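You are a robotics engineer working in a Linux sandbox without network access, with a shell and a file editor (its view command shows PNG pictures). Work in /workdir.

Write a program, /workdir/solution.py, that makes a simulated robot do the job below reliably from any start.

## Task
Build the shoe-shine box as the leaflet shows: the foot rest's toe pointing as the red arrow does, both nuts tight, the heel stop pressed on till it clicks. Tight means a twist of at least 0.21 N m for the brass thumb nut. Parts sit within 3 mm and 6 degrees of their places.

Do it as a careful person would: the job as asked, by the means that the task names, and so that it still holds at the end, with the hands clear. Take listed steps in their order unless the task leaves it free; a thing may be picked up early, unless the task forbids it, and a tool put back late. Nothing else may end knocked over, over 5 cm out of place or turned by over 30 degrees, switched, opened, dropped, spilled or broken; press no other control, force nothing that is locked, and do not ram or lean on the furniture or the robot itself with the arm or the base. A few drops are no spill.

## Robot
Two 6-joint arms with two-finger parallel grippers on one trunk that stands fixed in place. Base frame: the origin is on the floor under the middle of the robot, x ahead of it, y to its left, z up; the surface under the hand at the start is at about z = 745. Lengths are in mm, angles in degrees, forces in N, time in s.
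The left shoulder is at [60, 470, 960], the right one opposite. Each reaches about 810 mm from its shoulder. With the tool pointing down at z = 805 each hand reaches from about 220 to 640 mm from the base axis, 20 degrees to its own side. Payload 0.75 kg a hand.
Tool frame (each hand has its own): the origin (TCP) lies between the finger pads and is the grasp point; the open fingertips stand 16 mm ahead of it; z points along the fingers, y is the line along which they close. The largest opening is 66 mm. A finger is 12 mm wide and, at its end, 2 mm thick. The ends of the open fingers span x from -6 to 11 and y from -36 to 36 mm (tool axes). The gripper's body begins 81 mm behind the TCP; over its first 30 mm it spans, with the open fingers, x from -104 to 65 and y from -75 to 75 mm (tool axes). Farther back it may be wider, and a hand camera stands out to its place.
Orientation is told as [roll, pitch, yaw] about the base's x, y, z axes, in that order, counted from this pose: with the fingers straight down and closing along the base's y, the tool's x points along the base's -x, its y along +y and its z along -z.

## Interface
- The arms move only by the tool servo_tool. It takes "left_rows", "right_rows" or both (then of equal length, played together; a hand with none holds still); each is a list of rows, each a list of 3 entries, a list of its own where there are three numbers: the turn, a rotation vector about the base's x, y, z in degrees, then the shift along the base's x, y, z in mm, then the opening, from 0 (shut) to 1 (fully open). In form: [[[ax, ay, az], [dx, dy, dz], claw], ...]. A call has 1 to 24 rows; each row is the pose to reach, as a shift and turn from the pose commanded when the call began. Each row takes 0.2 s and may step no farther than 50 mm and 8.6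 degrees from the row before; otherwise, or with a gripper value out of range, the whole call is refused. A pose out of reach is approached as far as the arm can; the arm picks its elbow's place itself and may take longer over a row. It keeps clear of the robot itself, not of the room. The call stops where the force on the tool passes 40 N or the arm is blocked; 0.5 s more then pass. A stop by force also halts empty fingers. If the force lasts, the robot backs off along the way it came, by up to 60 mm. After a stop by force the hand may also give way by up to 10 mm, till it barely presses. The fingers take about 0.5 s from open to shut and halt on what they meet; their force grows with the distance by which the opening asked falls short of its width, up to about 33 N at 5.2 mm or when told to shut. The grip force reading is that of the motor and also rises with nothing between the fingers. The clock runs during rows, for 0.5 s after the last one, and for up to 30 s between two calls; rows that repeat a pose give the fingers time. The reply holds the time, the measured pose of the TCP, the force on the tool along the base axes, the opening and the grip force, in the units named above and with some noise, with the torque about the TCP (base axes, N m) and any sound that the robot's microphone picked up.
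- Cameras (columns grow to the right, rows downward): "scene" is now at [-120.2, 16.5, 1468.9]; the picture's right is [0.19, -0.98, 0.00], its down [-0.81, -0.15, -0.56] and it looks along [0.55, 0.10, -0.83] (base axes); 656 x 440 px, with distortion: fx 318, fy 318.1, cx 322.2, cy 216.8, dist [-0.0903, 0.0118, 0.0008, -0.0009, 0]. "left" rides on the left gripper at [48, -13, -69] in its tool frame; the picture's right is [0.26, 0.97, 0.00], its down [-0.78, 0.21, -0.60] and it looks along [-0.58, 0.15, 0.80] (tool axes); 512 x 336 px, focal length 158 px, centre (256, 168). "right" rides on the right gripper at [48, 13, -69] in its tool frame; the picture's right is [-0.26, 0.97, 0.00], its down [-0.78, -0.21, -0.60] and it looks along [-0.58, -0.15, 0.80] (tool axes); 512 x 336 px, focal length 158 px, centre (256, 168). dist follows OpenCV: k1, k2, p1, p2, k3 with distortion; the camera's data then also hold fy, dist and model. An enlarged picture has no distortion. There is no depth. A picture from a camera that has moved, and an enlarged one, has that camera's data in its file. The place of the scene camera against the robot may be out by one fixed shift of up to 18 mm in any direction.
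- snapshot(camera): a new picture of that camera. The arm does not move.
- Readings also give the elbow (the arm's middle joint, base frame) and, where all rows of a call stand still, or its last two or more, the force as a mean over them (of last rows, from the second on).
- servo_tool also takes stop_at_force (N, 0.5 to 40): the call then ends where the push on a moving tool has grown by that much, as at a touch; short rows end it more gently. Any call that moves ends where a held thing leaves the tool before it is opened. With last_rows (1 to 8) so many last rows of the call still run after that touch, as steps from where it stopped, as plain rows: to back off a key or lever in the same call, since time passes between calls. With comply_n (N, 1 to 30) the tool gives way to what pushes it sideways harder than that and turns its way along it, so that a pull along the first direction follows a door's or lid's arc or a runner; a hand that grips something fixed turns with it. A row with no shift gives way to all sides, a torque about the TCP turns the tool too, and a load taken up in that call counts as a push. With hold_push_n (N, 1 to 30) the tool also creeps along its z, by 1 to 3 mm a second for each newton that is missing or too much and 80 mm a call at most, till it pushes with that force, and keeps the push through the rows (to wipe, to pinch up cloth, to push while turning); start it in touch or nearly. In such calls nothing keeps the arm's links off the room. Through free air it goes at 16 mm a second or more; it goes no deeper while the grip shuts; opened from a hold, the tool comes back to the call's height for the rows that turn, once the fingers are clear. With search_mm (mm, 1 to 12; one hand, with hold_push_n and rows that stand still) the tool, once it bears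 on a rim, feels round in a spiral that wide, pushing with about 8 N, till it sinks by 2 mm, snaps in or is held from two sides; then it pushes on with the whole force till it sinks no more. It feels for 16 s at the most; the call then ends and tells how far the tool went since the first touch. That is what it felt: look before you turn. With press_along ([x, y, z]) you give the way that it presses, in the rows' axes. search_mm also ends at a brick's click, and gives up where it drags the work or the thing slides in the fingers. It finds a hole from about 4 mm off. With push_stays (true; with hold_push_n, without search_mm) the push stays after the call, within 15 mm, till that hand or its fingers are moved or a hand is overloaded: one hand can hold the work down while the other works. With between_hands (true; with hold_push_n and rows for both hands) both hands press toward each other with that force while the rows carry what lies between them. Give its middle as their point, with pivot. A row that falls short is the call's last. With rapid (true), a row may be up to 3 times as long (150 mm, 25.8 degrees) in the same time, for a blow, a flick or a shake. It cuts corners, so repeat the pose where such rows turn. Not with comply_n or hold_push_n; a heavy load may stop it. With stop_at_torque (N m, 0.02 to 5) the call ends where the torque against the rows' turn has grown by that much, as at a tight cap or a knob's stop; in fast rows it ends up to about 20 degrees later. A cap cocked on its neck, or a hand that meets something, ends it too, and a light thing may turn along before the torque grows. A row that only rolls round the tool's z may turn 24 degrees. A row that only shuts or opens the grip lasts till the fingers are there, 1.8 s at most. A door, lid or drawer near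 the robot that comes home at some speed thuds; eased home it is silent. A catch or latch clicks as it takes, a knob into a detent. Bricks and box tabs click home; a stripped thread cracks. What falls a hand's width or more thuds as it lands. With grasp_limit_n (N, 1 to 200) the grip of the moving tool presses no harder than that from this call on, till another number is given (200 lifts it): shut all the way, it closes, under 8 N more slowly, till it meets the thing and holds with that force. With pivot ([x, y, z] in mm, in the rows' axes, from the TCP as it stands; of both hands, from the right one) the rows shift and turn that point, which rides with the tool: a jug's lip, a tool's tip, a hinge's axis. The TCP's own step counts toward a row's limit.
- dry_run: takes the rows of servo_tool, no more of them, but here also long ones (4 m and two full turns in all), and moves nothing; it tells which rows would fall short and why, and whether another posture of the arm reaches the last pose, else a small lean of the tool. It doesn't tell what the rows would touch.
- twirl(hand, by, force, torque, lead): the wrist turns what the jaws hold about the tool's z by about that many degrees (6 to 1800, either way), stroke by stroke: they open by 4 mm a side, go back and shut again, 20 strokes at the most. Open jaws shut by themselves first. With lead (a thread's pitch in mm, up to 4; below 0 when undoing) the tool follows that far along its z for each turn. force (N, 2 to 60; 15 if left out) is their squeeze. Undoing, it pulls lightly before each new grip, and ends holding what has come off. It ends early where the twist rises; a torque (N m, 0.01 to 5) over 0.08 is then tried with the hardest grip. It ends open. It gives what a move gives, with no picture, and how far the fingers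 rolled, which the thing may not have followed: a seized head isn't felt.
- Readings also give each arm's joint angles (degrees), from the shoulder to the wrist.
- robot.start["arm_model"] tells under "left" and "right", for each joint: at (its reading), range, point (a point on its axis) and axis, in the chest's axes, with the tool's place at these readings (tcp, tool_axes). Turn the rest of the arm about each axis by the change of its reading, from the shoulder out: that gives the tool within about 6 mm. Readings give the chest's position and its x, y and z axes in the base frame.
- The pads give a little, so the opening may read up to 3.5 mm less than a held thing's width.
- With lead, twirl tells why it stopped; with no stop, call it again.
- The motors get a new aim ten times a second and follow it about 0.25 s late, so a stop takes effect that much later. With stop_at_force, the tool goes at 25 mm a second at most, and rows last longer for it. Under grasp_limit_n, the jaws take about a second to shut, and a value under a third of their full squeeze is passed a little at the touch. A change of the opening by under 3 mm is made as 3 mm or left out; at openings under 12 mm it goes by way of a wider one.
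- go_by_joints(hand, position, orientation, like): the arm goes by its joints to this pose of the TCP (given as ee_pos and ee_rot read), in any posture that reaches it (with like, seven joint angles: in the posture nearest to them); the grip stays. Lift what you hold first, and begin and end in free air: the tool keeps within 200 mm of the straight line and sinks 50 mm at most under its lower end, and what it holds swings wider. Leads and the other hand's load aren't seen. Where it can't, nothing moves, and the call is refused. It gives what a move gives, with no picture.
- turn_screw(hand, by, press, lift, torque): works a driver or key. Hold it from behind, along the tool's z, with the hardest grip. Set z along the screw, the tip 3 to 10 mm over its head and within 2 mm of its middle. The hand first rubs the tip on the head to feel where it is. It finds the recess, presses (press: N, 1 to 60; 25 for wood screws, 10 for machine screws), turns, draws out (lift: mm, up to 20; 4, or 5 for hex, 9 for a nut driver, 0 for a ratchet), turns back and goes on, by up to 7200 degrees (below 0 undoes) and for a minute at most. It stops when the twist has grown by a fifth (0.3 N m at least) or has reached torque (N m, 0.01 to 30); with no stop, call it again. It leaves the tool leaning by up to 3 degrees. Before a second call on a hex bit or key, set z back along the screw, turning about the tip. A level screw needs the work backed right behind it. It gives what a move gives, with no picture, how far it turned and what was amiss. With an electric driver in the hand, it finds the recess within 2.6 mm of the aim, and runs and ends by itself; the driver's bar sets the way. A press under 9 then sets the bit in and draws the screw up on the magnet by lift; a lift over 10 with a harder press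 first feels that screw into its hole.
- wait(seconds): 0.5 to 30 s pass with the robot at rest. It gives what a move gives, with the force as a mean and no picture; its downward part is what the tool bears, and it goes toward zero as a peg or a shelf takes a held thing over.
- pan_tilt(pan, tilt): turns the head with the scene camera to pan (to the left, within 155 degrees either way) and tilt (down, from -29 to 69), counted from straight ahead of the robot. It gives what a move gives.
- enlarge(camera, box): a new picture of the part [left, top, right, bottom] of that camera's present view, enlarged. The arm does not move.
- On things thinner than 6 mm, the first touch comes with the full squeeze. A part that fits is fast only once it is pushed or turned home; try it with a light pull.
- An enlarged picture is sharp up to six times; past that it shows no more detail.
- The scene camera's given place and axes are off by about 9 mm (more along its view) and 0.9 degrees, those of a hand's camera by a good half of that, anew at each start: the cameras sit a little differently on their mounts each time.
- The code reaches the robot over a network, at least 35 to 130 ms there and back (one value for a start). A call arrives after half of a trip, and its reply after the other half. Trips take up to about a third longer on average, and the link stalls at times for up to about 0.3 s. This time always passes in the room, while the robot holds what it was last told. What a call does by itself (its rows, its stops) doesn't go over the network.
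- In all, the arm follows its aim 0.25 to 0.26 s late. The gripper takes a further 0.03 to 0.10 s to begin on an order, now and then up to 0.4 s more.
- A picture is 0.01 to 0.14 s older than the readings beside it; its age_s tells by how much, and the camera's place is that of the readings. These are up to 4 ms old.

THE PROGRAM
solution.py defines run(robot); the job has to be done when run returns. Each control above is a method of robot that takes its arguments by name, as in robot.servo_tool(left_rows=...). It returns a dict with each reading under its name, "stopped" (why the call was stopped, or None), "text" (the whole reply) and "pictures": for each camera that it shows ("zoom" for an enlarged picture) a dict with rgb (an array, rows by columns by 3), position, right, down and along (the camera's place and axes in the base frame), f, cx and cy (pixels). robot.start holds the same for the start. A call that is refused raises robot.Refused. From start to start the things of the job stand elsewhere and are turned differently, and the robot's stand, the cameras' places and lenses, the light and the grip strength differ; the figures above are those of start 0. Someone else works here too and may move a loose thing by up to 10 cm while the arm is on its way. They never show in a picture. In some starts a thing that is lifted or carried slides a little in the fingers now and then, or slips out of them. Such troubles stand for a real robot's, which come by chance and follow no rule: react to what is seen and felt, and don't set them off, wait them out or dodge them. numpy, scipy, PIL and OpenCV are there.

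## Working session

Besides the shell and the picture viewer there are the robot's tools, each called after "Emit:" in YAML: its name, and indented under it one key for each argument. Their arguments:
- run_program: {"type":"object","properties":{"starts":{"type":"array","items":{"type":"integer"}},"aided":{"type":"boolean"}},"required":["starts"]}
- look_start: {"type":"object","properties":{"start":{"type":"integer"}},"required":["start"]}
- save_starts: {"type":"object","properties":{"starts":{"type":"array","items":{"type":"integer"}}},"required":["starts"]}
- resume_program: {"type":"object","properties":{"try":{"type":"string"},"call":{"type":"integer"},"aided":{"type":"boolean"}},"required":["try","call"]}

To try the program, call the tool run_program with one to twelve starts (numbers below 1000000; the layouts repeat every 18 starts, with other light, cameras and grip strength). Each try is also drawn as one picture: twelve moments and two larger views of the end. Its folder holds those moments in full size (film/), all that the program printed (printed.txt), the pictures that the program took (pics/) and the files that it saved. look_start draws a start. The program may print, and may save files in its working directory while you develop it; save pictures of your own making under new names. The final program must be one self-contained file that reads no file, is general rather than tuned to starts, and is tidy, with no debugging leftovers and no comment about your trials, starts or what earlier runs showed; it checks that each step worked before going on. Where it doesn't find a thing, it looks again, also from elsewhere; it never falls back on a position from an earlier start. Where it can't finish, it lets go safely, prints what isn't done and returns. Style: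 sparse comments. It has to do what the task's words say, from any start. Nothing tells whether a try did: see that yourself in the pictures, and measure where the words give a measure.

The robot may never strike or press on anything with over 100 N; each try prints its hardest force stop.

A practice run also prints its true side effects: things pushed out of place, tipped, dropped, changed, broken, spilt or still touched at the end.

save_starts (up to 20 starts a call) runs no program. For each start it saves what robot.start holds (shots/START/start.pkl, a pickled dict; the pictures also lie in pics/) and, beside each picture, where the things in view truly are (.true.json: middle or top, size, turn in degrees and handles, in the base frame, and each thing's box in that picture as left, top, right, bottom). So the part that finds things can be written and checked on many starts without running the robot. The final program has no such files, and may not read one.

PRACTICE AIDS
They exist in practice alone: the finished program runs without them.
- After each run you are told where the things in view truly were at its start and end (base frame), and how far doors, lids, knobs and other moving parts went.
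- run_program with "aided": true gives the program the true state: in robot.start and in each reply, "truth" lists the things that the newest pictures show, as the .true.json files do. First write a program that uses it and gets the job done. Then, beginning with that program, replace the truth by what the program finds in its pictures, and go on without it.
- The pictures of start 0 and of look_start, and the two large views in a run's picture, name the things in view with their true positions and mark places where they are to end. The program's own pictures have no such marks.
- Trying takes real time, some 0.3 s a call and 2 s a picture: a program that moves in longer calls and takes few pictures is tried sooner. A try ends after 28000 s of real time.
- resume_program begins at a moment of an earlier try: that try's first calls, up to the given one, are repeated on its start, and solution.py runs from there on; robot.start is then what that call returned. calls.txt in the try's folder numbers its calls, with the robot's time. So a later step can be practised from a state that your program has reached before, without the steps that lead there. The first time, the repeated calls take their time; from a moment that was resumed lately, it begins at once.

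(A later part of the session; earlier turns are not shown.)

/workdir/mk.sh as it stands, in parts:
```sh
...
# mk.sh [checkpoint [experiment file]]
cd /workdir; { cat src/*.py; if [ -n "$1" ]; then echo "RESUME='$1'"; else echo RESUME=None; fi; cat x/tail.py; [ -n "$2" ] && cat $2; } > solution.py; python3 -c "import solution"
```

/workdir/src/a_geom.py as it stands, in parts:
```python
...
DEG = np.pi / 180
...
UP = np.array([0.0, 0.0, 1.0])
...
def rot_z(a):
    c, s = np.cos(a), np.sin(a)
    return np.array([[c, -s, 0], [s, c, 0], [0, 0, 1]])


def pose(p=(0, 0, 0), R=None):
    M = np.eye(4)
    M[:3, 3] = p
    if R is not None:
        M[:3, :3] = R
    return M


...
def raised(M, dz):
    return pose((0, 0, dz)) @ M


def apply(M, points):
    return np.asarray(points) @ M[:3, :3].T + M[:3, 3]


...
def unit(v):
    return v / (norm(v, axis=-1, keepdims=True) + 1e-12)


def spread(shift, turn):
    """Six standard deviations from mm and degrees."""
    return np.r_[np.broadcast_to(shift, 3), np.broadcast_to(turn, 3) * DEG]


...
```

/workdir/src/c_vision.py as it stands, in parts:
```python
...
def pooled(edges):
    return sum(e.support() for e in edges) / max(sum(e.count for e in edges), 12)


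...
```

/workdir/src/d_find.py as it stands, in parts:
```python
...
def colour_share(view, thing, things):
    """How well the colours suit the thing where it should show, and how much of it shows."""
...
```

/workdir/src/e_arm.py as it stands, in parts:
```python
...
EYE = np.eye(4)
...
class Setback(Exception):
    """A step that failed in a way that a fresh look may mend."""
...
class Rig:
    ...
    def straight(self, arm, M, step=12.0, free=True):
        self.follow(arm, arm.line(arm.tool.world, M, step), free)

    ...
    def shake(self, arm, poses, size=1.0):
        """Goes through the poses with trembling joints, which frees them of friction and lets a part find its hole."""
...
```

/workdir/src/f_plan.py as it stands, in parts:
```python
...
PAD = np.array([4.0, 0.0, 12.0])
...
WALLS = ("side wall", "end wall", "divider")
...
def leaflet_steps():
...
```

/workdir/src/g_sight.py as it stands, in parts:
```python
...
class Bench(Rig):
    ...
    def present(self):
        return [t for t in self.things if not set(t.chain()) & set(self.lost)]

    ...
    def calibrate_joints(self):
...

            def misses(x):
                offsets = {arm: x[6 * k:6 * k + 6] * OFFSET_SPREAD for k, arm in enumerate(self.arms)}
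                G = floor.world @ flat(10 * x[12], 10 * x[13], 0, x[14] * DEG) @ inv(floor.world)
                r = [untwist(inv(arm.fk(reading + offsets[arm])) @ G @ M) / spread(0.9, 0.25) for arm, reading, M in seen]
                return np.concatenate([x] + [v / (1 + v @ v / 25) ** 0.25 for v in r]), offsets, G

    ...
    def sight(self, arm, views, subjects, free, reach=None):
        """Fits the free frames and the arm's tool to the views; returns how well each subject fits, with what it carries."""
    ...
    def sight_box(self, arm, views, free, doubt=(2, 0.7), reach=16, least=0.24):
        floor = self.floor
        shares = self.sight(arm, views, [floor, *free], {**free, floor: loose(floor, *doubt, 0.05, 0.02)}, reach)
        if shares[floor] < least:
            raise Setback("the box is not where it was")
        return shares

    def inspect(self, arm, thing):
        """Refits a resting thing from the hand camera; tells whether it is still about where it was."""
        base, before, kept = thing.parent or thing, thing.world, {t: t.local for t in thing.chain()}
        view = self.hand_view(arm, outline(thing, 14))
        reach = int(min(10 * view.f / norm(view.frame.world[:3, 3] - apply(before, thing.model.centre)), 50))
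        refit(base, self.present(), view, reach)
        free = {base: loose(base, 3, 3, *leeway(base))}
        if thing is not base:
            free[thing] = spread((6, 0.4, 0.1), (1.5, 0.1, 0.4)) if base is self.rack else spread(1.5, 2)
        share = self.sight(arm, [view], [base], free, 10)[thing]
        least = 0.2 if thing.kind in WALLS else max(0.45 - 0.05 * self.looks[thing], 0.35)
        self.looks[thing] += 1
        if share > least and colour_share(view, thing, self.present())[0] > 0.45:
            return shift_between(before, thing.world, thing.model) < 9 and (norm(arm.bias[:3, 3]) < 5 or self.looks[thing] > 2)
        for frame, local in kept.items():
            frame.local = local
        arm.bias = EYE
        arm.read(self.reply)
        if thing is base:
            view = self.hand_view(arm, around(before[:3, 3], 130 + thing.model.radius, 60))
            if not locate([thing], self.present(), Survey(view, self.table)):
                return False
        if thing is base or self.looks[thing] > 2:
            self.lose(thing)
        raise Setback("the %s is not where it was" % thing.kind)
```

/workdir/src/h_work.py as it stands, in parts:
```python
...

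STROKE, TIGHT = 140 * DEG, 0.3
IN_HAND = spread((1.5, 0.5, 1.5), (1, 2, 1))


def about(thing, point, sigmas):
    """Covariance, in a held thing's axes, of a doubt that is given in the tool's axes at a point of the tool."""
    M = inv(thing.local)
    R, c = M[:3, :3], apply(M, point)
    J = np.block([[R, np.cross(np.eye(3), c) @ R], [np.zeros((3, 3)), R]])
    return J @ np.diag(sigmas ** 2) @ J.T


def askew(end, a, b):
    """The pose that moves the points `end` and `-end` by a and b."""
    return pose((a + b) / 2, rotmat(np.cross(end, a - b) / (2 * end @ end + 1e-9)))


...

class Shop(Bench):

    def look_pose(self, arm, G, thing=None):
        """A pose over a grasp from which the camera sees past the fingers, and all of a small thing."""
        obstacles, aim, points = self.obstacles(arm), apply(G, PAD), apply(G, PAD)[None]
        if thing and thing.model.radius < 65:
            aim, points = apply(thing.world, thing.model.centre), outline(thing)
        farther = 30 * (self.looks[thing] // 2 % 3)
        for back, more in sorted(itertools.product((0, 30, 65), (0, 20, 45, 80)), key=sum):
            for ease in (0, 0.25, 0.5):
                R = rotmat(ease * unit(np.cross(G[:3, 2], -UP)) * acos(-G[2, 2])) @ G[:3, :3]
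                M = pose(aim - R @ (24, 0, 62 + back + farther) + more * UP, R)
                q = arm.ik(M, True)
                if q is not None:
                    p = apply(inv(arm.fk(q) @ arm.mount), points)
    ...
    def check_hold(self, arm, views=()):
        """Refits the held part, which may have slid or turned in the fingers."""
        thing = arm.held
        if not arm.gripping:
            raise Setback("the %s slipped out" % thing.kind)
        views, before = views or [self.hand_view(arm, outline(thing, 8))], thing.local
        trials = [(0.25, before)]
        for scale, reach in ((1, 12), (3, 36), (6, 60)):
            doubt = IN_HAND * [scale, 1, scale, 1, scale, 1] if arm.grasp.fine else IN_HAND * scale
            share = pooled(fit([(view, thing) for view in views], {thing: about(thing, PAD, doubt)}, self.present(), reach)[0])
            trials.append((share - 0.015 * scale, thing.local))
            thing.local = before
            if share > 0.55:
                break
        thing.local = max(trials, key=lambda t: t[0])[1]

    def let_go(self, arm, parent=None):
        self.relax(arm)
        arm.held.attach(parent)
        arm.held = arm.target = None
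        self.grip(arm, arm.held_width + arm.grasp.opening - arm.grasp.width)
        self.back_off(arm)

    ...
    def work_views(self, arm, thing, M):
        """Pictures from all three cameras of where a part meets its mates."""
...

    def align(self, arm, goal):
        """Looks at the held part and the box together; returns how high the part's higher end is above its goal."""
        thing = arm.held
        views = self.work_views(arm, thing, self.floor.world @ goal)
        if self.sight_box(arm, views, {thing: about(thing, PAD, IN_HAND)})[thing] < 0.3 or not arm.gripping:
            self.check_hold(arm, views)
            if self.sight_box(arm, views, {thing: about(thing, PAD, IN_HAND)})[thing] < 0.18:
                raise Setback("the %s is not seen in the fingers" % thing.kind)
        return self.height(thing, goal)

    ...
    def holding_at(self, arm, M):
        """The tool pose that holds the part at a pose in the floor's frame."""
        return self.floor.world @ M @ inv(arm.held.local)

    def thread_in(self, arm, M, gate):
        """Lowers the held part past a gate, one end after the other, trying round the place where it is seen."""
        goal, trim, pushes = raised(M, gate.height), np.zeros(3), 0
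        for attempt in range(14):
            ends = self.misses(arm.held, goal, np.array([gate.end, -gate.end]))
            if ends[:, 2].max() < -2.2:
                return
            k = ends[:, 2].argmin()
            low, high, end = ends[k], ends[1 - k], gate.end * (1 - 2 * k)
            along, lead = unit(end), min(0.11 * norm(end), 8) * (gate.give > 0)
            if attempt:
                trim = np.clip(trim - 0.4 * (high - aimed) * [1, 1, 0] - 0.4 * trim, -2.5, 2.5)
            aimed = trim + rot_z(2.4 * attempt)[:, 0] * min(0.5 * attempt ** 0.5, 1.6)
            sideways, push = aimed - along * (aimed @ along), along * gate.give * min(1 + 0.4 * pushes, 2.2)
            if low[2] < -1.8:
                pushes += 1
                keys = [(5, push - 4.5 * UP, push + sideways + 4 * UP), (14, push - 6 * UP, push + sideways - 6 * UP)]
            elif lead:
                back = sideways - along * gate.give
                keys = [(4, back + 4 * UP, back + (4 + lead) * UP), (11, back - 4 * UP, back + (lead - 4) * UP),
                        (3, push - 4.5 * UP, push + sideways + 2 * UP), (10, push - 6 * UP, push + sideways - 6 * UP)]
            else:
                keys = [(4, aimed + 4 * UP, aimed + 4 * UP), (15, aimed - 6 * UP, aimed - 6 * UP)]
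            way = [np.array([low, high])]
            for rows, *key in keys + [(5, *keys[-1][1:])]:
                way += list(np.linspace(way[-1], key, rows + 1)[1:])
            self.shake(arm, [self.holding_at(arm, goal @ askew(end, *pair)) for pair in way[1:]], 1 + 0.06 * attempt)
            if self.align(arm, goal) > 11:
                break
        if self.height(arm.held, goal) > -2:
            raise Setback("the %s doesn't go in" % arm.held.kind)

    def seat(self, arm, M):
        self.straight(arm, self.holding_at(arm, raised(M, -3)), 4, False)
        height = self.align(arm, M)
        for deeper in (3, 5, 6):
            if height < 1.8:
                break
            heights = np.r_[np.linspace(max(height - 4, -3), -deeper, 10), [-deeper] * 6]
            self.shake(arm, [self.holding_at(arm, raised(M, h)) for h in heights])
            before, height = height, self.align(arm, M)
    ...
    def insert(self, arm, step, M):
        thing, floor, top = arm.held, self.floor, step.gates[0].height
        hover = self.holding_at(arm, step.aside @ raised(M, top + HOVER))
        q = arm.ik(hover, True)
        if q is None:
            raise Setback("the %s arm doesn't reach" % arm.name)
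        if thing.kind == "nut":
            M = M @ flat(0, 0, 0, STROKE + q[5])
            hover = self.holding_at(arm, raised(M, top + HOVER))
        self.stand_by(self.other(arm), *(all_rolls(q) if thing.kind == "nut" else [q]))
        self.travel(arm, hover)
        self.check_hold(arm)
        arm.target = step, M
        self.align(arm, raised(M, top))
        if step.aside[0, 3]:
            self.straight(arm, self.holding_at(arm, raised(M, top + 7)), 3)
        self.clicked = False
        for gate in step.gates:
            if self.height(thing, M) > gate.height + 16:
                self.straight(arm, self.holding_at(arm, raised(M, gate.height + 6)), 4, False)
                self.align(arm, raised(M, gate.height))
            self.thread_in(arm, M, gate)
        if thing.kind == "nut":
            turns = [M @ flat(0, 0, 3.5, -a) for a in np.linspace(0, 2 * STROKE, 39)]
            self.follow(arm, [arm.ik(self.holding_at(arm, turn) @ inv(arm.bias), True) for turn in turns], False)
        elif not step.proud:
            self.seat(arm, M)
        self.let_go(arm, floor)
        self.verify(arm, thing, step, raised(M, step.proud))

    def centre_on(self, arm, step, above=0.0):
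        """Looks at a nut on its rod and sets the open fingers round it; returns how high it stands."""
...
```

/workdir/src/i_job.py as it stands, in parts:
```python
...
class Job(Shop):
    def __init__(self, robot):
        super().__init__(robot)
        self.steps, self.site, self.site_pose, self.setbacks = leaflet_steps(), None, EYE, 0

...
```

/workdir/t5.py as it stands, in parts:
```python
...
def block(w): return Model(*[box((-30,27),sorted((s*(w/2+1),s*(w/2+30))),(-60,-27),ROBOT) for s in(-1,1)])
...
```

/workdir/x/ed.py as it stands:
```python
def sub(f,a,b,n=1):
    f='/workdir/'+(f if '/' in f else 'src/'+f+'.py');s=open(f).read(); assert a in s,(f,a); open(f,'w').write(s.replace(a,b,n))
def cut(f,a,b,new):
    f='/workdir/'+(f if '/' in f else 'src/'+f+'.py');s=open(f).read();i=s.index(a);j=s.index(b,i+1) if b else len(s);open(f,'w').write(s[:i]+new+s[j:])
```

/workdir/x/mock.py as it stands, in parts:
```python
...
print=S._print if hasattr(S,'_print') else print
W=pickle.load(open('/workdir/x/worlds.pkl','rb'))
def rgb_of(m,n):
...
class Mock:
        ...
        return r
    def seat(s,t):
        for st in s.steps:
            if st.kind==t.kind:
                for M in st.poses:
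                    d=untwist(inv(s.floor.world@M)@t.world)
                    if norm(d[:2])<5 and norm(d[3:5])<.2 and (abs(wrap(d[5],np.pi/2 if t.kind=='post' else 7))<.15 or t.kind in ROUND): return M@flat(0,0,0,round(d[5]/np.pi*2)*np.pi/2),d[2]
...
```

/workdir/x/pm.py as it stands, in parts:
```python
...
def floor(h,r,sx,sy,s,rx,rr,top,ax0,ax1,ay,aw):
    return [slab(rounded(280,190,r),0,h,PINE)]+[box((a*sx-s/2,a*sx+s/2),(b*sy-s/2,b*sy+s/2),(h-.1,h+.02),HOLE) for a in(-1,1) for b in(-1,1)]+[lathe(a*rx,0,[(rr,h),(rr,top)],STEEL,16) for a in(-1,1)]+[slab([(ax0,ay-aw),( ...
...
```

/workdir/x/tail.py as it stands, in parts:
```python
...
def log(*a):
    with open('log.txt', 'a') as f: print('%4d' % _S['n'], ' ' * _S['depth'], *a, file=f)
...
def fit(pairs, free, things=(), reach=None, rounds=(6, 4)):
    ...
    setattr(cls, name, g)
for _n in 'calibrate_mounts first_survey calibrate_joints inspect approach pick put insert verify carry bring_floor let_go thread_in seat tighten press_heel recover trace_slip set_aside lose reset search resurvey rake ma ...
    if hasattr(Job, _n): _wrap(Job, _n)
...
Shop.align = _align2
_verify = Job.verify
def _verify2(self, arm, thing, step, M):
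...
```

```bash
cd /workdir; cat x/ed.py; ls; for f in $(ls -d runs/*/*/ 2>/dev/null | tail -3); do echo $f; done; cat x/dig.sh; sed -n 1,252p src/d_find.py
```

```text
def sub(f,a,b,n=1):
    f='/workdir/'+(f if '/' in f else 'src/'+f+'.py');s=open(f).read(); assert a in s,(f,a); open(f,'w').write(s.replace(a,b,n))
def cut(f,a,b,new):
    f='/workdir/'+(f if '/' in f else 'src/'+f+'.py');s=open(f).read();i=s.index(a);j=s.index(b,i+1) if b else len(s);open(f,'w').write(s[:i]+new+s[j:])
L.py
log.txt
m.py
mk.sh
pics
runs
shots
solution.py
src
start0
t1.py
t10.py
t11.py
t12.py
t13.py
t14.py
t15.py
t16.py
t17.py
t18.py
t19.py
t2.py
t20.py
t21.py
t22.py
t23.py
t24.py
t25.py
t26.py
t27.py
t28.py
t29.py
t3.py
t30.py
t31.py
t32.py
t33.py
t34.py
t35.py
t36.py
t37.py
t38.py
t39.py
t4.py
t40.py
t41.py
t42.py
t43.py
t44.py
t45.py
t46.py
t47.py
t5.py
t6.py
t7.py
t8.py
t9.py
v
x
runs/031_start1038/film/
runs/031_start1038/ov/
runs/031_start1038/pics/
#!/bin/bash
# dig.sh run from to : compact log between call numbers
awk -v a=$2 -v b=$3 '$1>=a && $1<=b' /workdir/runs/$1/log.txt | sed -E 's/ c[0-9]+$//; s/  +/ /g' | grep -vE "${4:-XXXX}" | cut -c1-${W:-170}


# ---------------------------------------------------------------- finding things on the table

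LOOKS_LIKE = np.eye(len(TONES), dtype=np.float32)
for _material, _seen_as, _weight in ((PINE, BIRCH, 0.8), (PINE, BRASS, 0.6), (WALNUT, BIRCH, 0.4), (WALNUT, PAPER, 0.25),
                                     (BIRCH, PINE, 0.5), (BIRCH, WALNUT, 0.4), (STEEL, slice(1, None), 0.7), (HOLE, slice(1, None), 0.7)):
    LOOKS_LIKE[_material, _seen_as] = _weight


def family(thing, things):
    return [thing] + [t for t in things if t is not thing and thing in t.chain()]


def rest_on(kind, R, x, y, ground=TABLE_Z):
    """The pose with this turn whose middle is over (x, y) and whose lowest point is on the ground."""
    model = MODELS[kind]
    centre = R @ model.centre
    return pose((x - centre[0], y - centre[1], ground - (model.corners @ R[2]).min()), R)


def loose(thing, shift, turn, lift=0.2, tilt=0.1):
    """Covariance, in the thing's own axes, of a pose that is mostly free along the table."""
    R, c = thing.world[:3, :3].T, thing.model.centre
    J = np.block([[R, np.cross(np.eye(3), c) @ R], [np.zeros((3, 3)), R]])
    return J @ np.diag(spread((shift, shift, lift), (tilt, tilt, turn)) ** 2) @ J.T


def leeway(thing):
    """How far a resting thing may be off in height and tilt: a leaning one more."""
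    return (3, 6) if abs(wrap(acos(thing.world[2, 2]), np.pi / 2)) > 4 * DEG else (0.5, 0.1)


def colour_share(view, thing, things):
    """How well the colours suit the thing where it should show, and how much of it shows."""
    corners = view.pixels(apply(thing.world, thing.model.corners))
    uv = np.random.default_rng(0).uniform(corners.min(0), corners.max(0), (400, 2))
    depth, material, _ = view.trace(uv, [thing], False)
    own = material != CLOTH
    shown = own & view.holds(uv) & (view.trace(uv, [t for t in things if t is not thing])[0] > depth)
    if shown.sum() < 5:
        return 0.0, 0.0
    odds = materials(view, view.colours(uv[shown][None]))[0]
    return (odds * LOOKS_LIKE[material[shown]]).sum(1).mean(), shown.sum() / own.sum()


class Survey:
    """A view laid flat on the table's plane, searched by colour and outline."""

    CELL, LOW, HIGH = 2.5, np.array([150, -760]), np.array([1100, 860])

    def __init__(self, view, table=None):
        self.view, self.eye = view, view.frame.world[:3, 3]
        x, y = np.meshgrid(*[np.arange(a, b, self.CELL) for a, b in zip(self.LOW, self.HIGH)], indexing="ij")
        p = apply(inv(view.frame.world), np.stack([x, y, np.full_like(x, TABLE_Z)], -1))
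        uv = view.project(p)
        self.seen = view.holds(uv) & (p[..., 2] > 20)
        self.odds = np.zeros((*x.shape, len(TONES)), np.float32)
        self.odds[self.seen] = materials(view, view.colours(uv)[self.seen])
        self.table = self.outline_of(CLOTH, 3) if table is None else table
        self.seen &= ~self.cover(view.blockers)

    def outline_of(self, material, size, within=1):
        mask = cv2.morphologyEx(((self.odds[..., material] > 0.7) * within).astype(np.uint8), cv2.MORPH_OPEN, np.ones((size, size)))
        contour = max(cv2.findContours(mask, cv2.RETR_EXTERNAL, cv2.CHAIN_APPROX_SIMPLE)[0], key=cv2.contourArea)
        return (cv2.convexHull(contour)[:, 0, ::-1] * self.CELL + self.LOW).astype(np.float32)

    def cells(self, points):
        scale = (self.eye[2] - TABLE_Z) / np.maximum(self.eye[2] - points[..., 2:], 10)
        return (self.eye[:2] + (points[..., :2] - self.eye[:2]) * scale - self.LOW) / self.CELL

    def above(self, cell, z):
        return self.eye[:2] + (cell * self.CELL + self.LOW - self.eye[:2]) * (self.eye[2] - z) / (self.eye[2] - TABLE_Z)

    def fill(self, outlines):
        mask = np.zeros(self.seen.shape, np.uint8)
        for cells in outlines:
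            cv2.fillConvexPoly(mask, cv2.convexHull(np.clip(cells[:, ::-1], -9e3, 9e3).round().astype(np.int32)), 1)
        return mask > 0

    def cover(self, things):
        return self.fill(self.cells(apply(t.world, p)) for t in things for p in t.model.solids)

    def leaflet(self):
        inside = cv2.erode(self.fill([(self.table - self.LOW) / self.CELL]).astype(np.uint8), np.ones((21, 21)))
        inside = inside * (cv2.blur(self.odds[..., CLOTH], (5, 5)) < 0.03)
        hull = self.outline_of(PAPER, 2, inside)
        sides = np.roll(hull, -1, 0) - hull
        k = np.argmax(abs(sides[:, 1]) * (hull[:, 0] < hull[:, 0].min() + 90))
        yaw = wrap(np.arctan2(-sides[k, 0], sides[k, 1]), np.pi)
        local = (hull - hull[k]) @ rot_z(yaw)[:2, :2]
        front = local[local[:, 0] < 25, 1]
        return flat(*hull[k], TABLE_Z, yaw) @ flat(0, (front.min() + front.max()) / 2)

    def candidates(self, thing, things, count):
        """The likeliest (turn, cell) of the thing among what the other things leave unexplained."""
        kin = family(thing, things)
        others = [t for t in things if t not in kin]
        own = thing.model.material[0]
        odds = self.odds @ LOOKS_LIKE[[t.model.material[0] for t in kin]].max(0)
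        odds *= 1 - 0.4 * self.cover([t for t in others if t.kind == "leaflet"])
        odds = np.where(self.cover([t for t in others if t.kind in ("rack", "floor")]),
                        self.odds[..., own] * (1, 0.3)[own in (PINE, BIRCH)], odds)
        hidden = self.cover([t for t in others if t.kind not in ("rack", "floor", "leaflet")]) | ~self.seen
        inner, outer = (cv2.blur(np.where(hidden, fill, odds), (2, 2)) for fill in (0.3, 0.1))
        stride = 1 + (thing.model.radius > 40) + (thing.model.radius > 140)
        seeds = cv2.blur(outer, (5, 5)) * self.fill([(self.table - self.LOW) / self.CELL])
        seeds = np.argwhere(seeds[::stride, ::stride] > 0.25) * stride
        shape = np.vstack([apply(inv(thing.world) @ t.world, t.model.body) for t in kin]) - thing.model.centre
        tiles, found = seeds // 40, []
        for tile in np.unique(tiles, axis=0):
            cells = seeds[(tiles == tile).all(1)]
            for rest in RESTS.get(thing.kind, [np.eye(3)]):
                upright, body = rest[2, 2] > 0.99, shape @ rest.T
                height = TABLE_Z - body[:, 2].min()
                centre = np.r_[self.above(cells.mean(0), height), height]
                period = np.pi * {"post": 0.5, "rack": 2}.get(upright and thing.kind, 1)
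                steps = 1 if upright and thing.kind in ROUND else int(period * norm(body[:, :2], axis=1).max() / (4 + 2 * stride)) + 2
                for yaw in np.arange(steps) * period / steps:
                    at = cells[:, None] + self.template(self.cells(centre + body @ rot_z(yaw).T) - cells.mean(0), 1 + stride / 2)
                    at = np.ravel_multi_index((at[..., 0], at[..., 1]), inner.shape, mode="clip")
                    score = inner.take(at[:, :64]).mean(1) - 0.7 * outer.take(at[:, 64:]).mean(1)
                    found += [(score[k] + 0.04 * upright, rot_z(yaw) @ rest, cells[k]) for k in np.argsort(-score)[:2]]
        chosen = []
        for score, R, cell in sorted(found, key=lambda f: -f[0]):
            if score < 0.2 or len(chosen) == count:
                break
            near = [S for S, c in chosen if norm(cell - c) * self.CELL < 12 + 0.1 * thing.model.radius]
            if not any(abs(R[2, 2] - S[2, 2]) < 0.5 and (thing.kind in ROUND + ("post",) or np.trace(R @ S.T) > 2.5) for S in near):
                chosen.append((R, cell))
        return chosen

    @staticmethod
    def template(cells, margin):
        """64 cells inside an outline and 32 just outside."""
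        hull = cv2.convexHull(cells.astype(np.float32))[:, 0]
        hull = np.vstack([hull, hull[:1]])
        arc = np.r_[0, np.cumsum(norm(np.diff(hull, axis=0), axis=1))]
        ring = np.stack([np.interp(np.arange(32) * arc[-1] / 32, arc, c) for c in hull.T], 1)
        out = unit((np.roll(ring, -1, 0) - np.roll(ring, 1, 0))[:, ::-1] * [1, -1]) * margin
        return np.vstack([ring - out, 0.6 * ring + 0.4 * ring.mean(0), ring + 1.2 * out]).round().astype(int)

    def poses(self, thing, things, count):
        others = [t for t in things if thing not in t.chain()]
        for R, cell in self.candidates(thing, things, count):
            height = rest_on(thing.kind, R, 0, 0)[2, 3] + R[2] @ thing.model.centre
            for rise in (0, 6, 21):
                x, y = self.above(cell, height + rise)
                if abs(ground_at(x, y, others) - TABLE_Z - rise) < 2 or rise == 0 and ground_at(x, y, others) < TABLE_Z + 7:
                    for turn in HALF_TURNS[:1 + (thing.kind in ("foot rest", "floor") or R[2, 2] < 0.9)]:
                        yield rest_on(thing.kind, turn[:3, :3] @ R, x, y, TABLE_Z + rise)


def judge(thing, things, views, reach=None):
    """Fits the thing, with what it carries, to the views and tells from 0 to 1 how well it fits."""
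    kin = family(thing, things)
    others = [t for t in things if t not in kin]
    tilt = acos(thing.world[2, 2])
    leaning = leeway(thing)[0] > 1
    free = loose(thing, 5, 5 if thing.model.radius > 70 else 14, *leeway(thing))
    edges, _ = fit([(v, t) for v in views for t in kin], {thing: free}, others + kin, reach, (4,))
    colours, shown = np.array([colour_share(e.view, e.thing, others + kin) for e in edges]).T
    if shown.max() < 0.1 or any(gap(thing.model, thing.world, t.model, t.world, 0) < -4.5 for t in others):
        return 0.0
    score = np.average(np.sqrt([e.share() for e in edges] * colours), weights=shown)
    return score * shown.max() ** 0.25 * (0.85 if leaning else 0.92 if tilt > 0.5 else 1)


def evidence(thing, things, views):
    """Edge points that are seen where the thing's pose puts them, less a share of all that should be."""
    return sum(e.support(2) - 0.4 * e.count for e in (Edges(view, thing, things, 4, 3000) for view in views))


def turn_post(post, things, views):
    """Gives the post the quarter turn in which its grooves are seen."""
    start, trials = post.local, []
    for turn in QUARTER_TURNS:
        post.local = start @ turn
        trials.append((evidence(post, things, views), post.local))
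    post.local = max(trials, key=lambda t: t[0])[1]


def look_alikes(thing):
    """Changes of pose that leave most of a thing's outline as it is."""
    if thing.kind == "post":
        return [flat(0, 0, 0, a * DEG) for a in (22, 45, -22)] if thing.world[2, 2] > 0.7 else [pose((0, 0, 112), rot_x(np.pi))]
    if thing.kind in LONG:
        return [pose(d * thing.model.lengthwise) for d in (-28, -14, 14, 28)] + [flat(5, 0, 0, np.pi)] * (thing.kind == "foot rest")
    return []


def refit(thing, things, view, reach):
    """Fits the thing from its present pose and from those that look much the same."""
    start, trials = thing.local, []
    for change in [EYE] + look_alikes(thing):
        thing.local = start @ change
        score = judge(thing, things, [view], reach)
        if thing.kind == "post":
            turn_post(thing, things, [view])
            score = judge(thing, things, [view], reach // 2)
        elif score:
            score = 1 + evidence(thing, things, [view]) / 1000
        trials.append((score + 0.015 * (change is EYE), thing.local))
    thing.local = max(trials, key=lambda t: t[0])[1]


def by_arrow(floor, views):
    """The floor's pose, turned about if that is where its red arrow is."""
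    spots = np.array([apply(floor.world @ M, [(44, -90, 21), (44, -82, 21), (47, -86, 21), (53, -86, 21)]) for M in HALF_TURNS])
    red = sum(materials(v, v.colours(v.pixels(spots)))[..., RED] * v.holds(v.pixels(spots)) for v in views)
    return floor.local @ HALF_TURNS[red.sum(1).argmax()]


def locate(lost, things, survey, shunned=()):
    """Finds the lost things among the known ones, the surest first, but not at shunned poses; returns those that stay lost."""
    view, sought, lost = survey.view, lost, list(lost)
    reach = int(11 * view.f / (survey.eye[2] - TABLE_Z))
    for least in (0.66, 0.5, 0.4):
        known = [t for t in things if not set(lost) & set(t.chain())]
        options = []
        for thing in {t.kind: t for t in lost}.values():
            present, before = known + family(thing, things), thing.local
            count = 2 + 2 * sum(t.kind == thing.kind for t in lost) * (1 + (thing.kind in RESTS)) - (thing.model.radius > 150)
            for thing.local in list(survey.poses(thing, present, count)):
                score = judge(thing, present, [view], reach)
                if score > least and all(norm((thing.local - M)[:3] @ np.r_[thing.model.centre, 1]) > 12 for M in shunned):
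                    options.append((score + 0.0005 * thing.model.radius, thing.kind, thing.local, survey.cover([thing])))
            thing.local = before
        taken = np.zeros_like(survey.seen)
        for _, kind, M, mask in sorted(options, key=lambda o: -o[0]):
            thing = next((t for t in lost if t.kind == kind), None)
            if thing and (mask & taken).sum() < 0.4 * mask.sum():
                about_turn = kind == "floor" and M[:3, 0] @ thing.local[:3, 0] < 0
                thing.local, taken = M @ HALF_TURNS[int(about_turn)], taken | mask
                lost.remove(thing)
        if not lost:
            break
    known = [t for t in things if not set(lost) & set(t.chain())]
    for thing in sought:
        if thing.kind in LONG and thing not in lost:
            refit(thing, known, view, reach)
    return lost


def ground_at(x, y, things):
    """The height of the table, or of the floor or rack, under a point."""
    tops = [TABLE_Z]
    for thing in things:
        if thing.kind in ("rack", "floor"):
            eye = apply(inv(thing.world), (x, y, TABLE_Z + 30))
            tops.append(TABLE_Z + 30 - thing.model.cast(eye, -UP[None])[0][0])
    return max(tops)
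```

```bash
cd /workdir; cat > /tmp/e1.py <<'EOF'
import sys; sys.path.insert(0,'/workdir/x')
from ed import *
# --- covariances
cut('h_work','def about(thing, point, sigmas):','def askew(','''def about(M, sigmas):
    """Covariance, in a thing's axes, of a doubt that is given in the axes of a pose on it."""
    R = M[:3, :3]
    J = np.block([[R, np.cross(np.eye(3), M[:3, 3]) @ R], [np.zeros((3, 3)), R]])
    return J @ np.diag(sigmas ** 2) @ J.T


def in_hand(thing, scale=1):
    return {thing: about(inv(thing.local) @ pose(PAD), IN_HAND * scale)}


''')
sub('h_work','''            doubt = IN_HAND * [scale, 1, scale, 1, scale, 1] if arm.grasp.fine else IN_HAND * scale
            share = pooled(fit([(view, thing) for view in views], {thing: about(thing, PAD, doubt)}, self.present(), reach)[0])
''','''            doubt = in_hand(thing, np.array([scale, 1] * 3) if arm.grasp.fine else scale)
            share = pooled(fit([(view, thing) for view in views], doubt, self.present(), reach)[0])
''')
sub('h_work','''class Shop(Bench):

''','''class Shop(Bench):

    def __init__(self, robot):
        super().__init__(robot)
        self.steps = leaflet_steps()

''')
sub('i_job','self.steps, self.site, self.site_pose, self.setbacks = leaflet_steps(), None, EYE, 0','self.site, self.site_pose, self.setbacks = None, EYE, 0')
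cut('h_work','    def align(self, arm, goal):','    def misses(','''    def align(self, arm, goal, views=()):
        """Looks at the held part and the box together; returns how high the part's higher end is above its goal."""
        thing = arm.held
        views = views or self.work_views(arm, thing, self.floor.world @ goal)
        if self.sight_box(arm, views, in_hand(thing))[thing] < 0.3 or not arm.gripping:
            self.check_hold(arm, views)
            if self.sight_box(arm, views, in_hand(thing))[thing] < 0.18:
                raise Setback("the %s is not seen in the fingers" % thing.kind)
        return self.height(thing, goal)

''')
# --- thread_in
cut('h_work','    def thread_in(self, arm, M, gate):','    def seat(','''    def thread_in(self, arm, M, gate):
        """Lowers the held part past a gate, one end after the other, trying round the place where it is seen."""
        goal, trim, pushes = raised(M, gate.height), np.zeros(3), 0
        for attempt in range(15):
            ends = self.misses(arm.held, goal, np.array([gate.end, -gate.end]))
            astray = norm(ends[:, :2], axis=1).max() > ASTRAY
            if ends[:, 2].max() < -2.2 and not astray:
                return
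            if attempt == 14 or attempt and self.height(arm.held, goal) > 11:
                raise Setback("the %s doesn't go in" % arm.held.kind)
            k = ends[:, 2].argmin()
            low, high, end = ends[k], ends[1 - k], gate.end * (1 - 2 * k)
            along, lead = unit(end), min(0.11 * norm(end), 8) * (gate.give > 0)
            if attempt and not astray:
                trim = np.clip(trim - 0.4 * (high - aimed) * [1, 1, 0] - 0.4 * trim, -2.5, 2.5)
            aimed = trim + rot_z(2.4 * attempt)[:, 0] * min(0.5 * attempt ** 0.5, 1.6)
            sideways, push = aimed - along * (aimed @ along), along * gate.give * min(1 + 0.4 * pushes, 2.2)
            keys = [(6, *(p * [1, 1, 0] + 8 * UP for p in (low, high))), (7, 7 * UP, 7 * UP)] if astray else []
            if low[2] < -1.8 and not astray:
                pushes += 1
                keys += [(5, push - 4.5 * UP, push + sideways + 4 * UP), (14, push - 6 * UP, push + sideways - 6 * UP)]
            elif lead:
                back = sideways - along * gate.give
                keys += [(4, back + 4 * UP, back + (4 + lead) * UP), (11, back - 4 * UP, back + (lead - 4) * UP),
                         (3, push - 4.5 * UP, push + sideways + 2 * UP), (10, push - 6 * UP, push + sideways - 6 * UP)]
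            else:
                keys += [(4, aimed + 4 * UP, aimed + 4 * UP), (15, aimed - 6 * UP, aimed - 6 * UP)]
            way = [np.array([low, high])]
            for rows, *key in keys + [(5, *keys[-1][1:])]:
                way += list(np.linspace(way[-1], key, rows + 1)[1:])
            self.shake(arm, [self.holding_at(arm, goal @ askew(end, *pair)) for pair in way[1:]], 1 + 0.06 * attempt)
            self.align(arm, goal)

    def hover_heel(self, arm, M, start, end):
        """Moves the held heel stop; returns its miss on the foot rest as that lies then, and how far the toe is lifted."""
        heel, rest = arm.held, self.steps[-2][0].part
        self.shake(arm, [self.holding_at(arm, M @ pose(p)) for p in [*np.linspace(start, end, 10)] + [end] * 7], 0.7)
        views, seated = self.work_views(arm, heel, self.floor.world @ M), rest.local
        self.align(arm, M, views)
        fit([(view, rest) for view in views], {rest: SEESAW}, self.present(), 40)
        self.sight_box(arm, views, {**in_hand(heel), rest: spread(0.5, 0.7)}, reach=10, least=0)
        tipped, rest.local = rest.local @ inv(seated), seated
        return self.misses(heel, tipped @ M, np.zeros(3)), (apply(tipped, TOE) - TOE)[2]

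    def ease_on(self, arm, M):
        """Sets the heel stop on its pins with next to no force, for the foot rest lies loose and tips easily."""
        at, trim, tries, wary = self.misses(arm.held, M, np.zeros(3)), np.zeros(3), 0, 0
        for _ in range(16):
            aimed = rot_z(2.4 * tries)[:, 0] * min(0.5 * tries ** 0.5, 1.6) + 12 * UP
            miss, toe = self.hover_heel(arm, M, at, aimed + trim)
            at, wary = aimed + trim, wary + 1
            trim = np.clip(trim - 0.7 * (miss - aimed), -5, 5)
            if toe > 4 and miss[2] > 10:
                step = self.steps[-2][0]
                step.part, step.done = None, False
                raise Setback("the foot rest is off its pillar")
            if norm(miss - aimed) < 1.3 or wary > 2:
                tries, wary = tries + 1, 0
                for height in (6, 3):
                    start, at = at, at * [1, 1, 0] + (trim[2] + height) * UP
                    miss, toe = self.hover_heel(arm, M, start, at)
                    if miss[2] > 7.8 or toe > 4:
                        break
                else:
                    return
        raise Setback("the heel stop doesn't go on")

''')
sub('h_work','''STROKE, TIGHT = 140 * DEG, 0.3
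IN_HAND = spread((1.5, 0.5, 1.5), (1, 2, 1))


''','''STROKE, TIGHT, ASTRAY = 140 * DEG, 0.3, 6.5
IN_HAND = spread((1.5, 0.5, 1.5), (1, 2, 1))
TOE = np.array([45.0, 0.0, 168.0])


''')
sub('h_work','{rest: SEESAW}','{rest: about(pose((-56, 0, 0)), spread((0.8, 0.6, 0.2), (0.4, 4, 1.5)))}')
sub('h_work','''        if step.aside[0, 3]:
            self.straight(arm, self.holding_at(arm, raised(M, top + 7)), 3)
''','')
sub('h_work','''            self.thread_in(arm, M, gate)
''','''            if thing.kind == "heel stop":
                self.ease_on(arm, M)
            else:
                self.thread_in(arm, M, gate)
''')
sub('h_work','''            self.seat(arm, M)
        self.let_go(arm, floor)
''','''            self.seat(arm, M)
        if norm(self.misses(thing, M, thing.model.centre)[:2]) > ASTRAY:
            raise Setback("the %s is beside its place" % thing.kind)
        self.let_go(arm, floor)
''')
# --- walls in the rack
sub('g_sight','''spread((6, 0.4, 0.1), (1.5, 0.1, 0.4)) if base is self.rack else spread(1.5, 2)
        share = self.sight(arm, [view], [base], free, 10)[thing]
        least = 0.2 if thing.kind in WALLS else max(0.45 - 0.05 * self.looks[thing], 0.35)
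        self.looks[thing] += 1
        if share > least and colour_share(view, thing, self.present())[0] > 0.45:
''','''spread((6, 0.4, 0.1), (2.5, 0.1, 0.4)) if base is self.rack else spread(1.5, 2)
        share = self.sight(arm, [view], [base], free, 24 if base is self.rack else 10)[thing]
        colour = colour_share(view, thing, self.present())[0]
        least = 0.2 * (colour < 0.8) if thing.kind in WALLS else max(0.45 - 0.05 * self.looks[thing], 0.35)
        self.looks[thing] += 1
        if share > least and colour > 0.45:
''')
sub('x/tail.py',"thread_in seat","thread_in ease_on seat")
sub('x/tail.py',"_verify = Job.verify","""_hh = Shop.hover_heel
def _hh2(self, arm, M, a, b):
    r = _hh(self, arm, M, a, b); log('  heel aim', b, 'miss', r[0], 'toe %.1f' % r[1]); return r
Shop.hover_heel = _hh2
_verify = Job.verify""")
EOF
python3 /tmp/e1.py; grep -n "about(" src/*.py; grep -n "def apply" -A4 src/a_geom.py; cat mk.sh; wc -l x/mock.py; cat x/mock.py
```

```text
src/h_work.py:10:def about(M, sigmas):
src/h_work.py:18:    return {thing: about(inv(thing.local) @ pose(PAD), IN_HAND * scale)}
src/h_work.py:265:        fit([(view, rest) for view in views], {rest: about(pose((-56, 0, 0)), spread((0.8, 0.6, 0.2), (0.4, 4, 1.5)))}, self.present(), 40)
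56:def apply(M, points):
57-    return np.asarray(points) @ M[:3, :3].T + M[:3, 3]
58-
59-
60-def rotvec(R):
#!/bin/bash
# mk.sh [checkpoint [experiment file]]
cd /workdir; { cat src/*.py; if [ -n "$1" ]; then echo "RESUME='$1'"; else echo RESUME=None; fi; cat x/tail.py; [ -n "$2" ] && cat $2; } > solution.py; python3 -c "import solution"
122 x/mock.py
"""mock.py layout [slip:N:height] [move:N] : kinematic stand-in, only to smoke-test the program's logic"""
import sys,os,pickle,time,shutil;sys.path.insert(0,'/workdir')
import solution as S
from solution import *
print=S._print if hasattr(S,'_print') else print
W=pickle.load(open('/workdir/x/worlds.pkl','rb'))
def rgb_of(m,n):
    h0,h1,b=TONE_MEAN[m]+[-.25,-.1,0];b+=.45*(abs(n[2])-.7)+.16*n[0]+.09*n[1];g=b-(h0+h1)/3;return np.clip(np.exp([g+h0,g,g+h1])-6,0,255)
def render(C,f,cx,cy,w,h,solids):
    im=np.zeros((h*2,w*2,3),'u1');im[:]=(60,55,50);Z=np.zeros((h*2,w*2),'f4');f,cx,cy=2*f,2*cx-.5,2*cy-.5;Ci=inv(C)
    for model,M in solids:
        P=Ci@M;c=apply(P,model.centre)
        if c[2]+model.radius<5 or model.radius<400 and c[2]>model.radius and (abs(f*c[0]/c[2]+cx-w)-w>2*f*model.radius/(c[2]-model.radius)): continue
        if not hasattr(model,'polys'):
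            model.polys=[]
            for pl,k in zip(model.planes,model.owner):
                p=model.solids[k];p=p[abs(p@pl[:3]+pl[3])<.03]
                if len(p)>2: d=p-p.mean(0);u=unit(d[0]);model.polys.append((p[np.argsort(np.arctan2(d@np.cross(pl[:3],u),d@u))],pl[:3],model.material[k]))
        for p,n,m in model.polys:
            p=apply(P,p);nc=P[:3,:3]@n;d=nc@p[0]
            if d>=0 or p[:,2].max()<8: continue
            if p[:,2].min()<8:
                o=[]
                for a,b in zip(p,np.roll(p,-1,0)):
                    if a[2]>=8:o.append(a)
                    if (a[2]-8)*(b[2]-8)<0:o.append(a+(b-a)*(8-a[2])/(b[2]-a[2]))
                p=np.array(o)
            uv=f*p[:,:2]/p[:,2:]+[cx,cy];lo=np.maximum(np.floor(uv.min(0)),0).astype(int);hi=np.minimum(np.ceil(uv.max(0))+1,[2*w,2*h]).astype(int)
            if (hi<=lo).any(): continue
            k=np.zeros((hi-lo)[::-1],'u1');cv2.fillPoly(k,[np.clip((uv-lo)*16,-2**27,2**27).round().astype('i4')],1,8,4)
            z=((nc[0]*(np.arange(lo[0],hi[0])-cx)/f/d).astype('f4')[None]+((nc[1]*(np.arange(lo[1],hi[1])-cy)/f+nc[2])/d).astype('f4')[:,None])
            R=np.s_[lo[1]:hi[1],lo[0]:hi[0]];k=(k>0)&(z>Z[R]);Z[R][k]=z[k];im[R][k]=rgb_of(RED if m==STEEL and len(p)==3 else m,M[:3,:3]@n)
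    return cv2.resize(im,(w,h),interpolation=cv2.INTER_AREA)
class Mock:
    class Refused(Exception): pass
    def __init__(s,k,opts):
        s.T=[Frame(M,kind=kk) for kk,M in W[k][0]];s.rack,s.floor=[[t for t in s.T if t.kind==kk][0] for kk in('rack','floor')];s.T+=[Frame(flat(x,0,6,np.pi/2),s.rack,kind=kk) for x,kk in RACK_SLOTS]
        s.table=Model(slab(W[k][1],700,745,CLOTH),step=50);s.arms={n:Arm(n) for n in('left','right')};s.t=0;s.opts=opts;s.picks=0;s.steps=[x for g in leaflet_steps() for x in g];s.n=0
        for a in s.arms.values(): a.reading=a.ik(pose((350,170*a.side,1030),DOWN));a.cmd=a.fk(a.reading);a.width=66;a.tool.local=a.cmd;a.rod=None
        s.head=pose((-120,0,1469),rot_y(48*DEG)@np.array([[0,0,1],[-1,0,0],[0,-1,0.]]));s.start=s.reply()
    def reply(s,stopped=None,**k):
        r=dict(time=s.t,stopped=stopped,text=k.pop('text',''),pictures=k)
        for n,a in s.arms.items():
            M=a.fk(a.reading);r.update({n+'_joint angles':np.insert(a.reading/DEG*([-1,1,1,-1,1,-1] if a.side>0 else 1),2,0),n+'_ee_pos':M[:3,3],n+'_ee_rot':Rotation.from_matrix(M[:3,:3]@DOWN).as_euler('xyz',degrees=True),n+'_grip_width':a.width,n+'_wrist_force':[0,0,0],n+'_wrist_torque':[0,0,getattr(a,'tw',0)]})
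        return r
    def seat(s,t):
        for st in s.steps:
            if st.kind==t.kind:
                for M in st.poses:
                    d=untwist(inv(s.floor.world@M)@t.world)
                    if norm(d[:2])<5 and norm(d[3:5])<.2 and (abs(wrap(d[5],np.pi/2 if t.kind=='post' else 7))<.15 or t.kind in ROUND): return M@flat(0,0,0,round(d[5]/np.pi*2)*np.pi/2),d[2]
    def drop(s,a):
        t=a.held;a.held=None;st=s.seat(t);t.attach(None)
        a.tw=0
        if st: t.parent,t.local=s.floor,raised(st[0],max(getattr(t,'h',6.5),0) if t.kind=='nut' else 1.2*(t.kind=='heel stop'));return
        if t.kind in WALLS:
            L=inv(s.rack.world)@t.world
            if abs(L[1,3])<30 and L[2,3]<60: t.parent,t.local=s.rack,flat(round(L[0,3]/47)*47,L[1,3],6,np.pi/2);return
            t.local=t.local@pose(R=rot_x(np.pi/2))
        if t.kind=='post' and t.world[2,3]>790: t.local=t.local@pose(R=rot_x(np.pi/2))
        c=apply(t.world,t.model.centre);t.local=rest_on(t.kind,levelled(t.world[:3,:3]),*c[:2],ground_at(*c[:2],s.T))
    def fingers(s,a,w):
        if w>a.width+.1:
            if a.held: s.drop(a)
            a.rod=None;a.width=w
        elif not a.held and a.rod is None and w<a.width-.1:
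            M=a.tool.world;best=(w,None)
            for t in s.T:
                P=inv(t.world)@M
                for pad in([4,0,12],[1,0,8],[7,0,14]):
                    d=[t.model.cast(apply(P,np.array(pad)+[0,e*(a.width/2+1.5),0]),-e*P[None,:3,1])[0][0] for e in SIGNS]
                    if max(d)<a.width+3 and a.width+3-sum(d)-1>best[0]: best=(a.width+3-sum(d)-1,t)
            a.width,t=best
            if t is s.floor: a.rod=inv(t.world)@M
            elif t: t.attach(a.tool);a.held=t;s.picks+=1;a.z0=t.world[2,3];a.rest=t.world
    def go(s,a,M):
        q=a.ik(M,True)
        if q is None: print('mock: out of reach');return
        q=q+a.sag(q);b=a.band(q);q0=a.reading[5];a.reading=np.clip(a.reading,q-b,q+b);a.tool.local=a.fk(a.reading);t=a.held
        if t:
            st=s.seat(t);low=st[1] if st else apply(t.world,t.model.corners)[:,2].min()-745
            if st and t.kind=='nut':
                t.h=getattr(t,'h',6.5)-max(a.reading[5]-q0,0)/2/np.pi;a.tw=max(-t.h,0)*360*.005;low-=max(t.h,0)
            if st and t.kind=='heel stop': low-=1.2
            if low<0: a.reading=a.ik(raised(a.tool.local,-low),True);a.tool.local=a.fk(a.reading)
    def servo_tool(s,left_rows=None,right_rows=None,**k):
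        rows={n:r for n,r in(('left',left_rows),('right',right_rows)) if r};A={n:s.arms[n].cmd for n in rows};n_=len(next(iter(rows.values())));assert 0<n_<25 and all(len(r)==n_ for r in rows.values());s.t+=.5;text=''
        for i in range(n_):
            s.t+=.2
            for n,r in rows.items():
                a=s.arms[n];v,d,c=r[i];M=pose(A[n][:3,3]+d,rotmat(np.array(v)*DEG)@A[n][:3,:3]);assert norm(M[:3,3]-a.cmd[:3,3])<50 and (norm(rv:=rotvec(M[:3,:3]@a.cmd[:3,:3].T))<8.6*DEG or norm(rv)<24*DEG and norm(np.cross(rv,M[:3,2]))<.01) and 0<=c<=1
                a.cmd=M;s.go(a,M);s.fingers(a,66*c)
                if getattr(a,'tw',0)>k.get('stop_at_torque',9): a.cmd=a.fk(a.reading-a.sag(a.reading));return s.reply('stopped in row 1: the torque grew by the amount asked')
                for t in s.T:
                    if t.kind=='heel stop' and t.parent is s.floor and a.width<3 and t.local[2,3]>181.5 and norm((p:=apply(inv(t.world)@a.tool.world,TIP))[:2])<12 and p[2]<8: t.local=raised(t.local,-1.2);text='heard: snap'
                for o in list(s.opts):
                    if o[0]=='slip' and a.held and s.picks==int(o[1]) and a.held.world[2,3]-a.z0>float(o[2]):
                        s.opts.remove(o);print('mock: slip',a.held.kind);s.drop(a);a.width=0
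                        for x in rows: b=s.arms[x];b.cmd=b.fk(b.reading-b.sag(b.reading))
                        return s.reply('stopped in row %d (%s hand): the held thing left the tool; the commanded pose is now the measured one'%(i,n))
                    if o[0]=='move' and not a.held and s.picks==int(o[1]) and a.width>15:
                        for t in s.T:
                            if t.parent is None and t.kind not in('rack','leaflet') and o in s.opts and (t.kind=='floor')==(len(o)>4) and norm(t.world[:3,3]-M[:3,3])<(250 if len(o)>4 else 150): s.opts.remove(o);t.local=flat(float(o[2]),float(o[3]))@t.local;print('mock: moved',t.kind)
            L,R=s.arms.values()
            if L.rod is not None and R.rod is not None:
                p=[apply(a.tool.world,PAD) for a in(L,R)];q=[apply(a.rod,PAD) for a in(L,R)];yaw=np.arctan2(*(p[0]-p[1])[1::-1])-np.arctan2(*(q[0]-q[1])[1::-1]);c=(p[0]+p[1])/2-rot_z(yaw)@(q[0]+q[1])/2;s.floor.local=flat(*c[:2],745,yaw)
        return s.reply(text=text)
    def go_by_joints(s,hand,position,orientation,like):
        a=s.arms[hand];a.cmd=pose(position,Rotation.from_euler('xyz',orientation,degrees=True).as_matrix()@DOWN);s.go(a,a.cmd);return s.reply()
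    def twirl(s,hand,by,force=15,torque=None,lead=0):
        a=s.arms[hand];s.fingers(a,0);s.go(a,raised(a.cmd,-12));s.fingers(a,a.width+8);a.cmd=a.tool.world;return s.reply(text=os.environ.get('TWIRL','twirl'))
    def wait(s,seconds): return s.reply()
    def pan_tilt(s,pan,tilt): return s.reply()
    def snapshot(s,camera): C=s.head;return s.reply(scene=dict(rgb=np.zeros((440,656,3),'u1'),position=C[:3,3],right=C[:3,0],down=C[:3,1],along=C[:3,2],f=318,cx=328,cy=220,dist=[0]*5))
    def enlarge(s,camera,box):
        C,f,w,h=(s.head,318,656,440) if camera=='scene' else (s.arms[camera].tool.world@s.arms[camera].mount,157.8,512,336)
        assert 0<=box[0]<box[2]<=w and 0<=box[1]<box[3]<=h
        z=min(w/(box[2]-box[0]),h/(box[3]-box[1]));cx,cy=(w/2-box[0])*z,(h/2-box[1])*z
        solids=[(s.table,EYE),(BASE_PLATE.model,EYE)]+[(t.model,t.world) for t in s.T]+[x for n,a in s.arms.items() for x in a.shape(a.reading,a.width)[:1 if n==camera else 4]]
        return s.reply(zoom=dict(rgb=render(C,f*z,cx,cy,w,h,solids),f=f*z,cx=cx,cy=cy))
k=int(sys.argv[1]);d='/tmp/mock%d'%k+os.environ.get('TAG','');shutil.rmtree(d,True);os.makedirs(d);os.chdir(d);S.DUMP=False;m=Mock(k,[o.split(':') for o in sys.argv[2:]]);t0=time.time();S.run(m)
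print('mock',k,'in box:',sum(t.parent is m.floor for t in m.T),'%.0fs'%(time.time()-t0))
```

```bash
cd /workdir; cat > /tmp/e2.py <<'EOF'
import sys; sys.path.insert(0,'/workdir/x')
from ed import *
cut('h_work','    def ease_on(self, arm, M):','    def seat(','''    def ease_on(self, arm, M):
        """Sets the heel stop on its pins with next to no force, for the foot rest lies loose and tips easily."""
        at, trim, tries, looks = self.misses(arm.held, M, np.zeros(3)), np.zeros(3), 0, 0
        while tries < 7:
            aside = rot_z(2.4 * tries)[:, 0] * min(0.5 * tries ** 0.5, 1.6)
            start, at, looks = at, aside + trim + 12 * UP, looks + 1
            miss, toe = self.move_heel(arm, M, start, at)
            if toe > 4 and miss[2] > 10:
                step = self.steps[-2][0]
                step.part, step.done = None, False
                raise Setback("the foot rest is off its pillar")
            error = miss - aside - 12 * UP
            trim = np.clip(trim - 0.7 * error, -5, 5)
            if norm(error) < 1.3 or looks == 3:
                tries, looks = tries + 1, 0
                for height in (6, 3):
                    start, at = at, aside + trim + height * UP
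                    miss, toe = self.move_heel(arm, M, start, at)
                    if miss[2] > 7.8 or toe > 4:
                        break
                else:
                    return
        raise Setback("the heel stop doesn't go on")

''')
sub('h_work','def hover_heel','def move_heel')
sub('x/tail.py','Shop.hover_heel','Shop.move_heel',5)
EOF
python3 /tmp/e2.py; ./mk.sh; cd /tmp; export OMP_NUM_THREADS=1 OPENBLAS_NUM_THREADS=1; nproc; (timeout 570 python3 /workdir/x/mock.py 2 > /tmp/m2.txt 2>&1 &); (timeout 570 python3 /workdir/x/mock.py 7 > /tmp/m7.txt 2>&1 &) ; cd /workdir; grep -h -i "left the tool" runs/0[2-3]*/log.txt | wc -l; for d in runs/0*; do if [ -f $d/log.txt ] && grep -q "left the tool" $d/log.txt; then echo $d $(grep -B400 -m1 "left the tool" $d/log.txt | grep " pick " | tail -1 | cut -c1-60) $(grep -c "left the tool" $d/log.txt); fi; done
```

```text
1
11
runs/015_start0 255 pick L side wall(499.7 390.3 750.2 y89.5 t0.2) g(-15.0 2
runs/021_start0 3
runs/027_start119 627 pick R bridge(560.2 -216.4 744.4 y179.6 t0.0) g(-4.0 - 2
runs/031_start1011 518 pick R rail(611.2 -238.9 745.5 y89.2 t0.0) g(0.0 -2.7 2
runs/031_start1015 420 pick L side wall(546.0 412.9 745.1 y89.5 t0.1) g(-15.0 2
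runs/031_start1038 616 pick R bridge(557.3 -160.6 745.2 y2.0 t0.1) g(2.7 0.0 2
```

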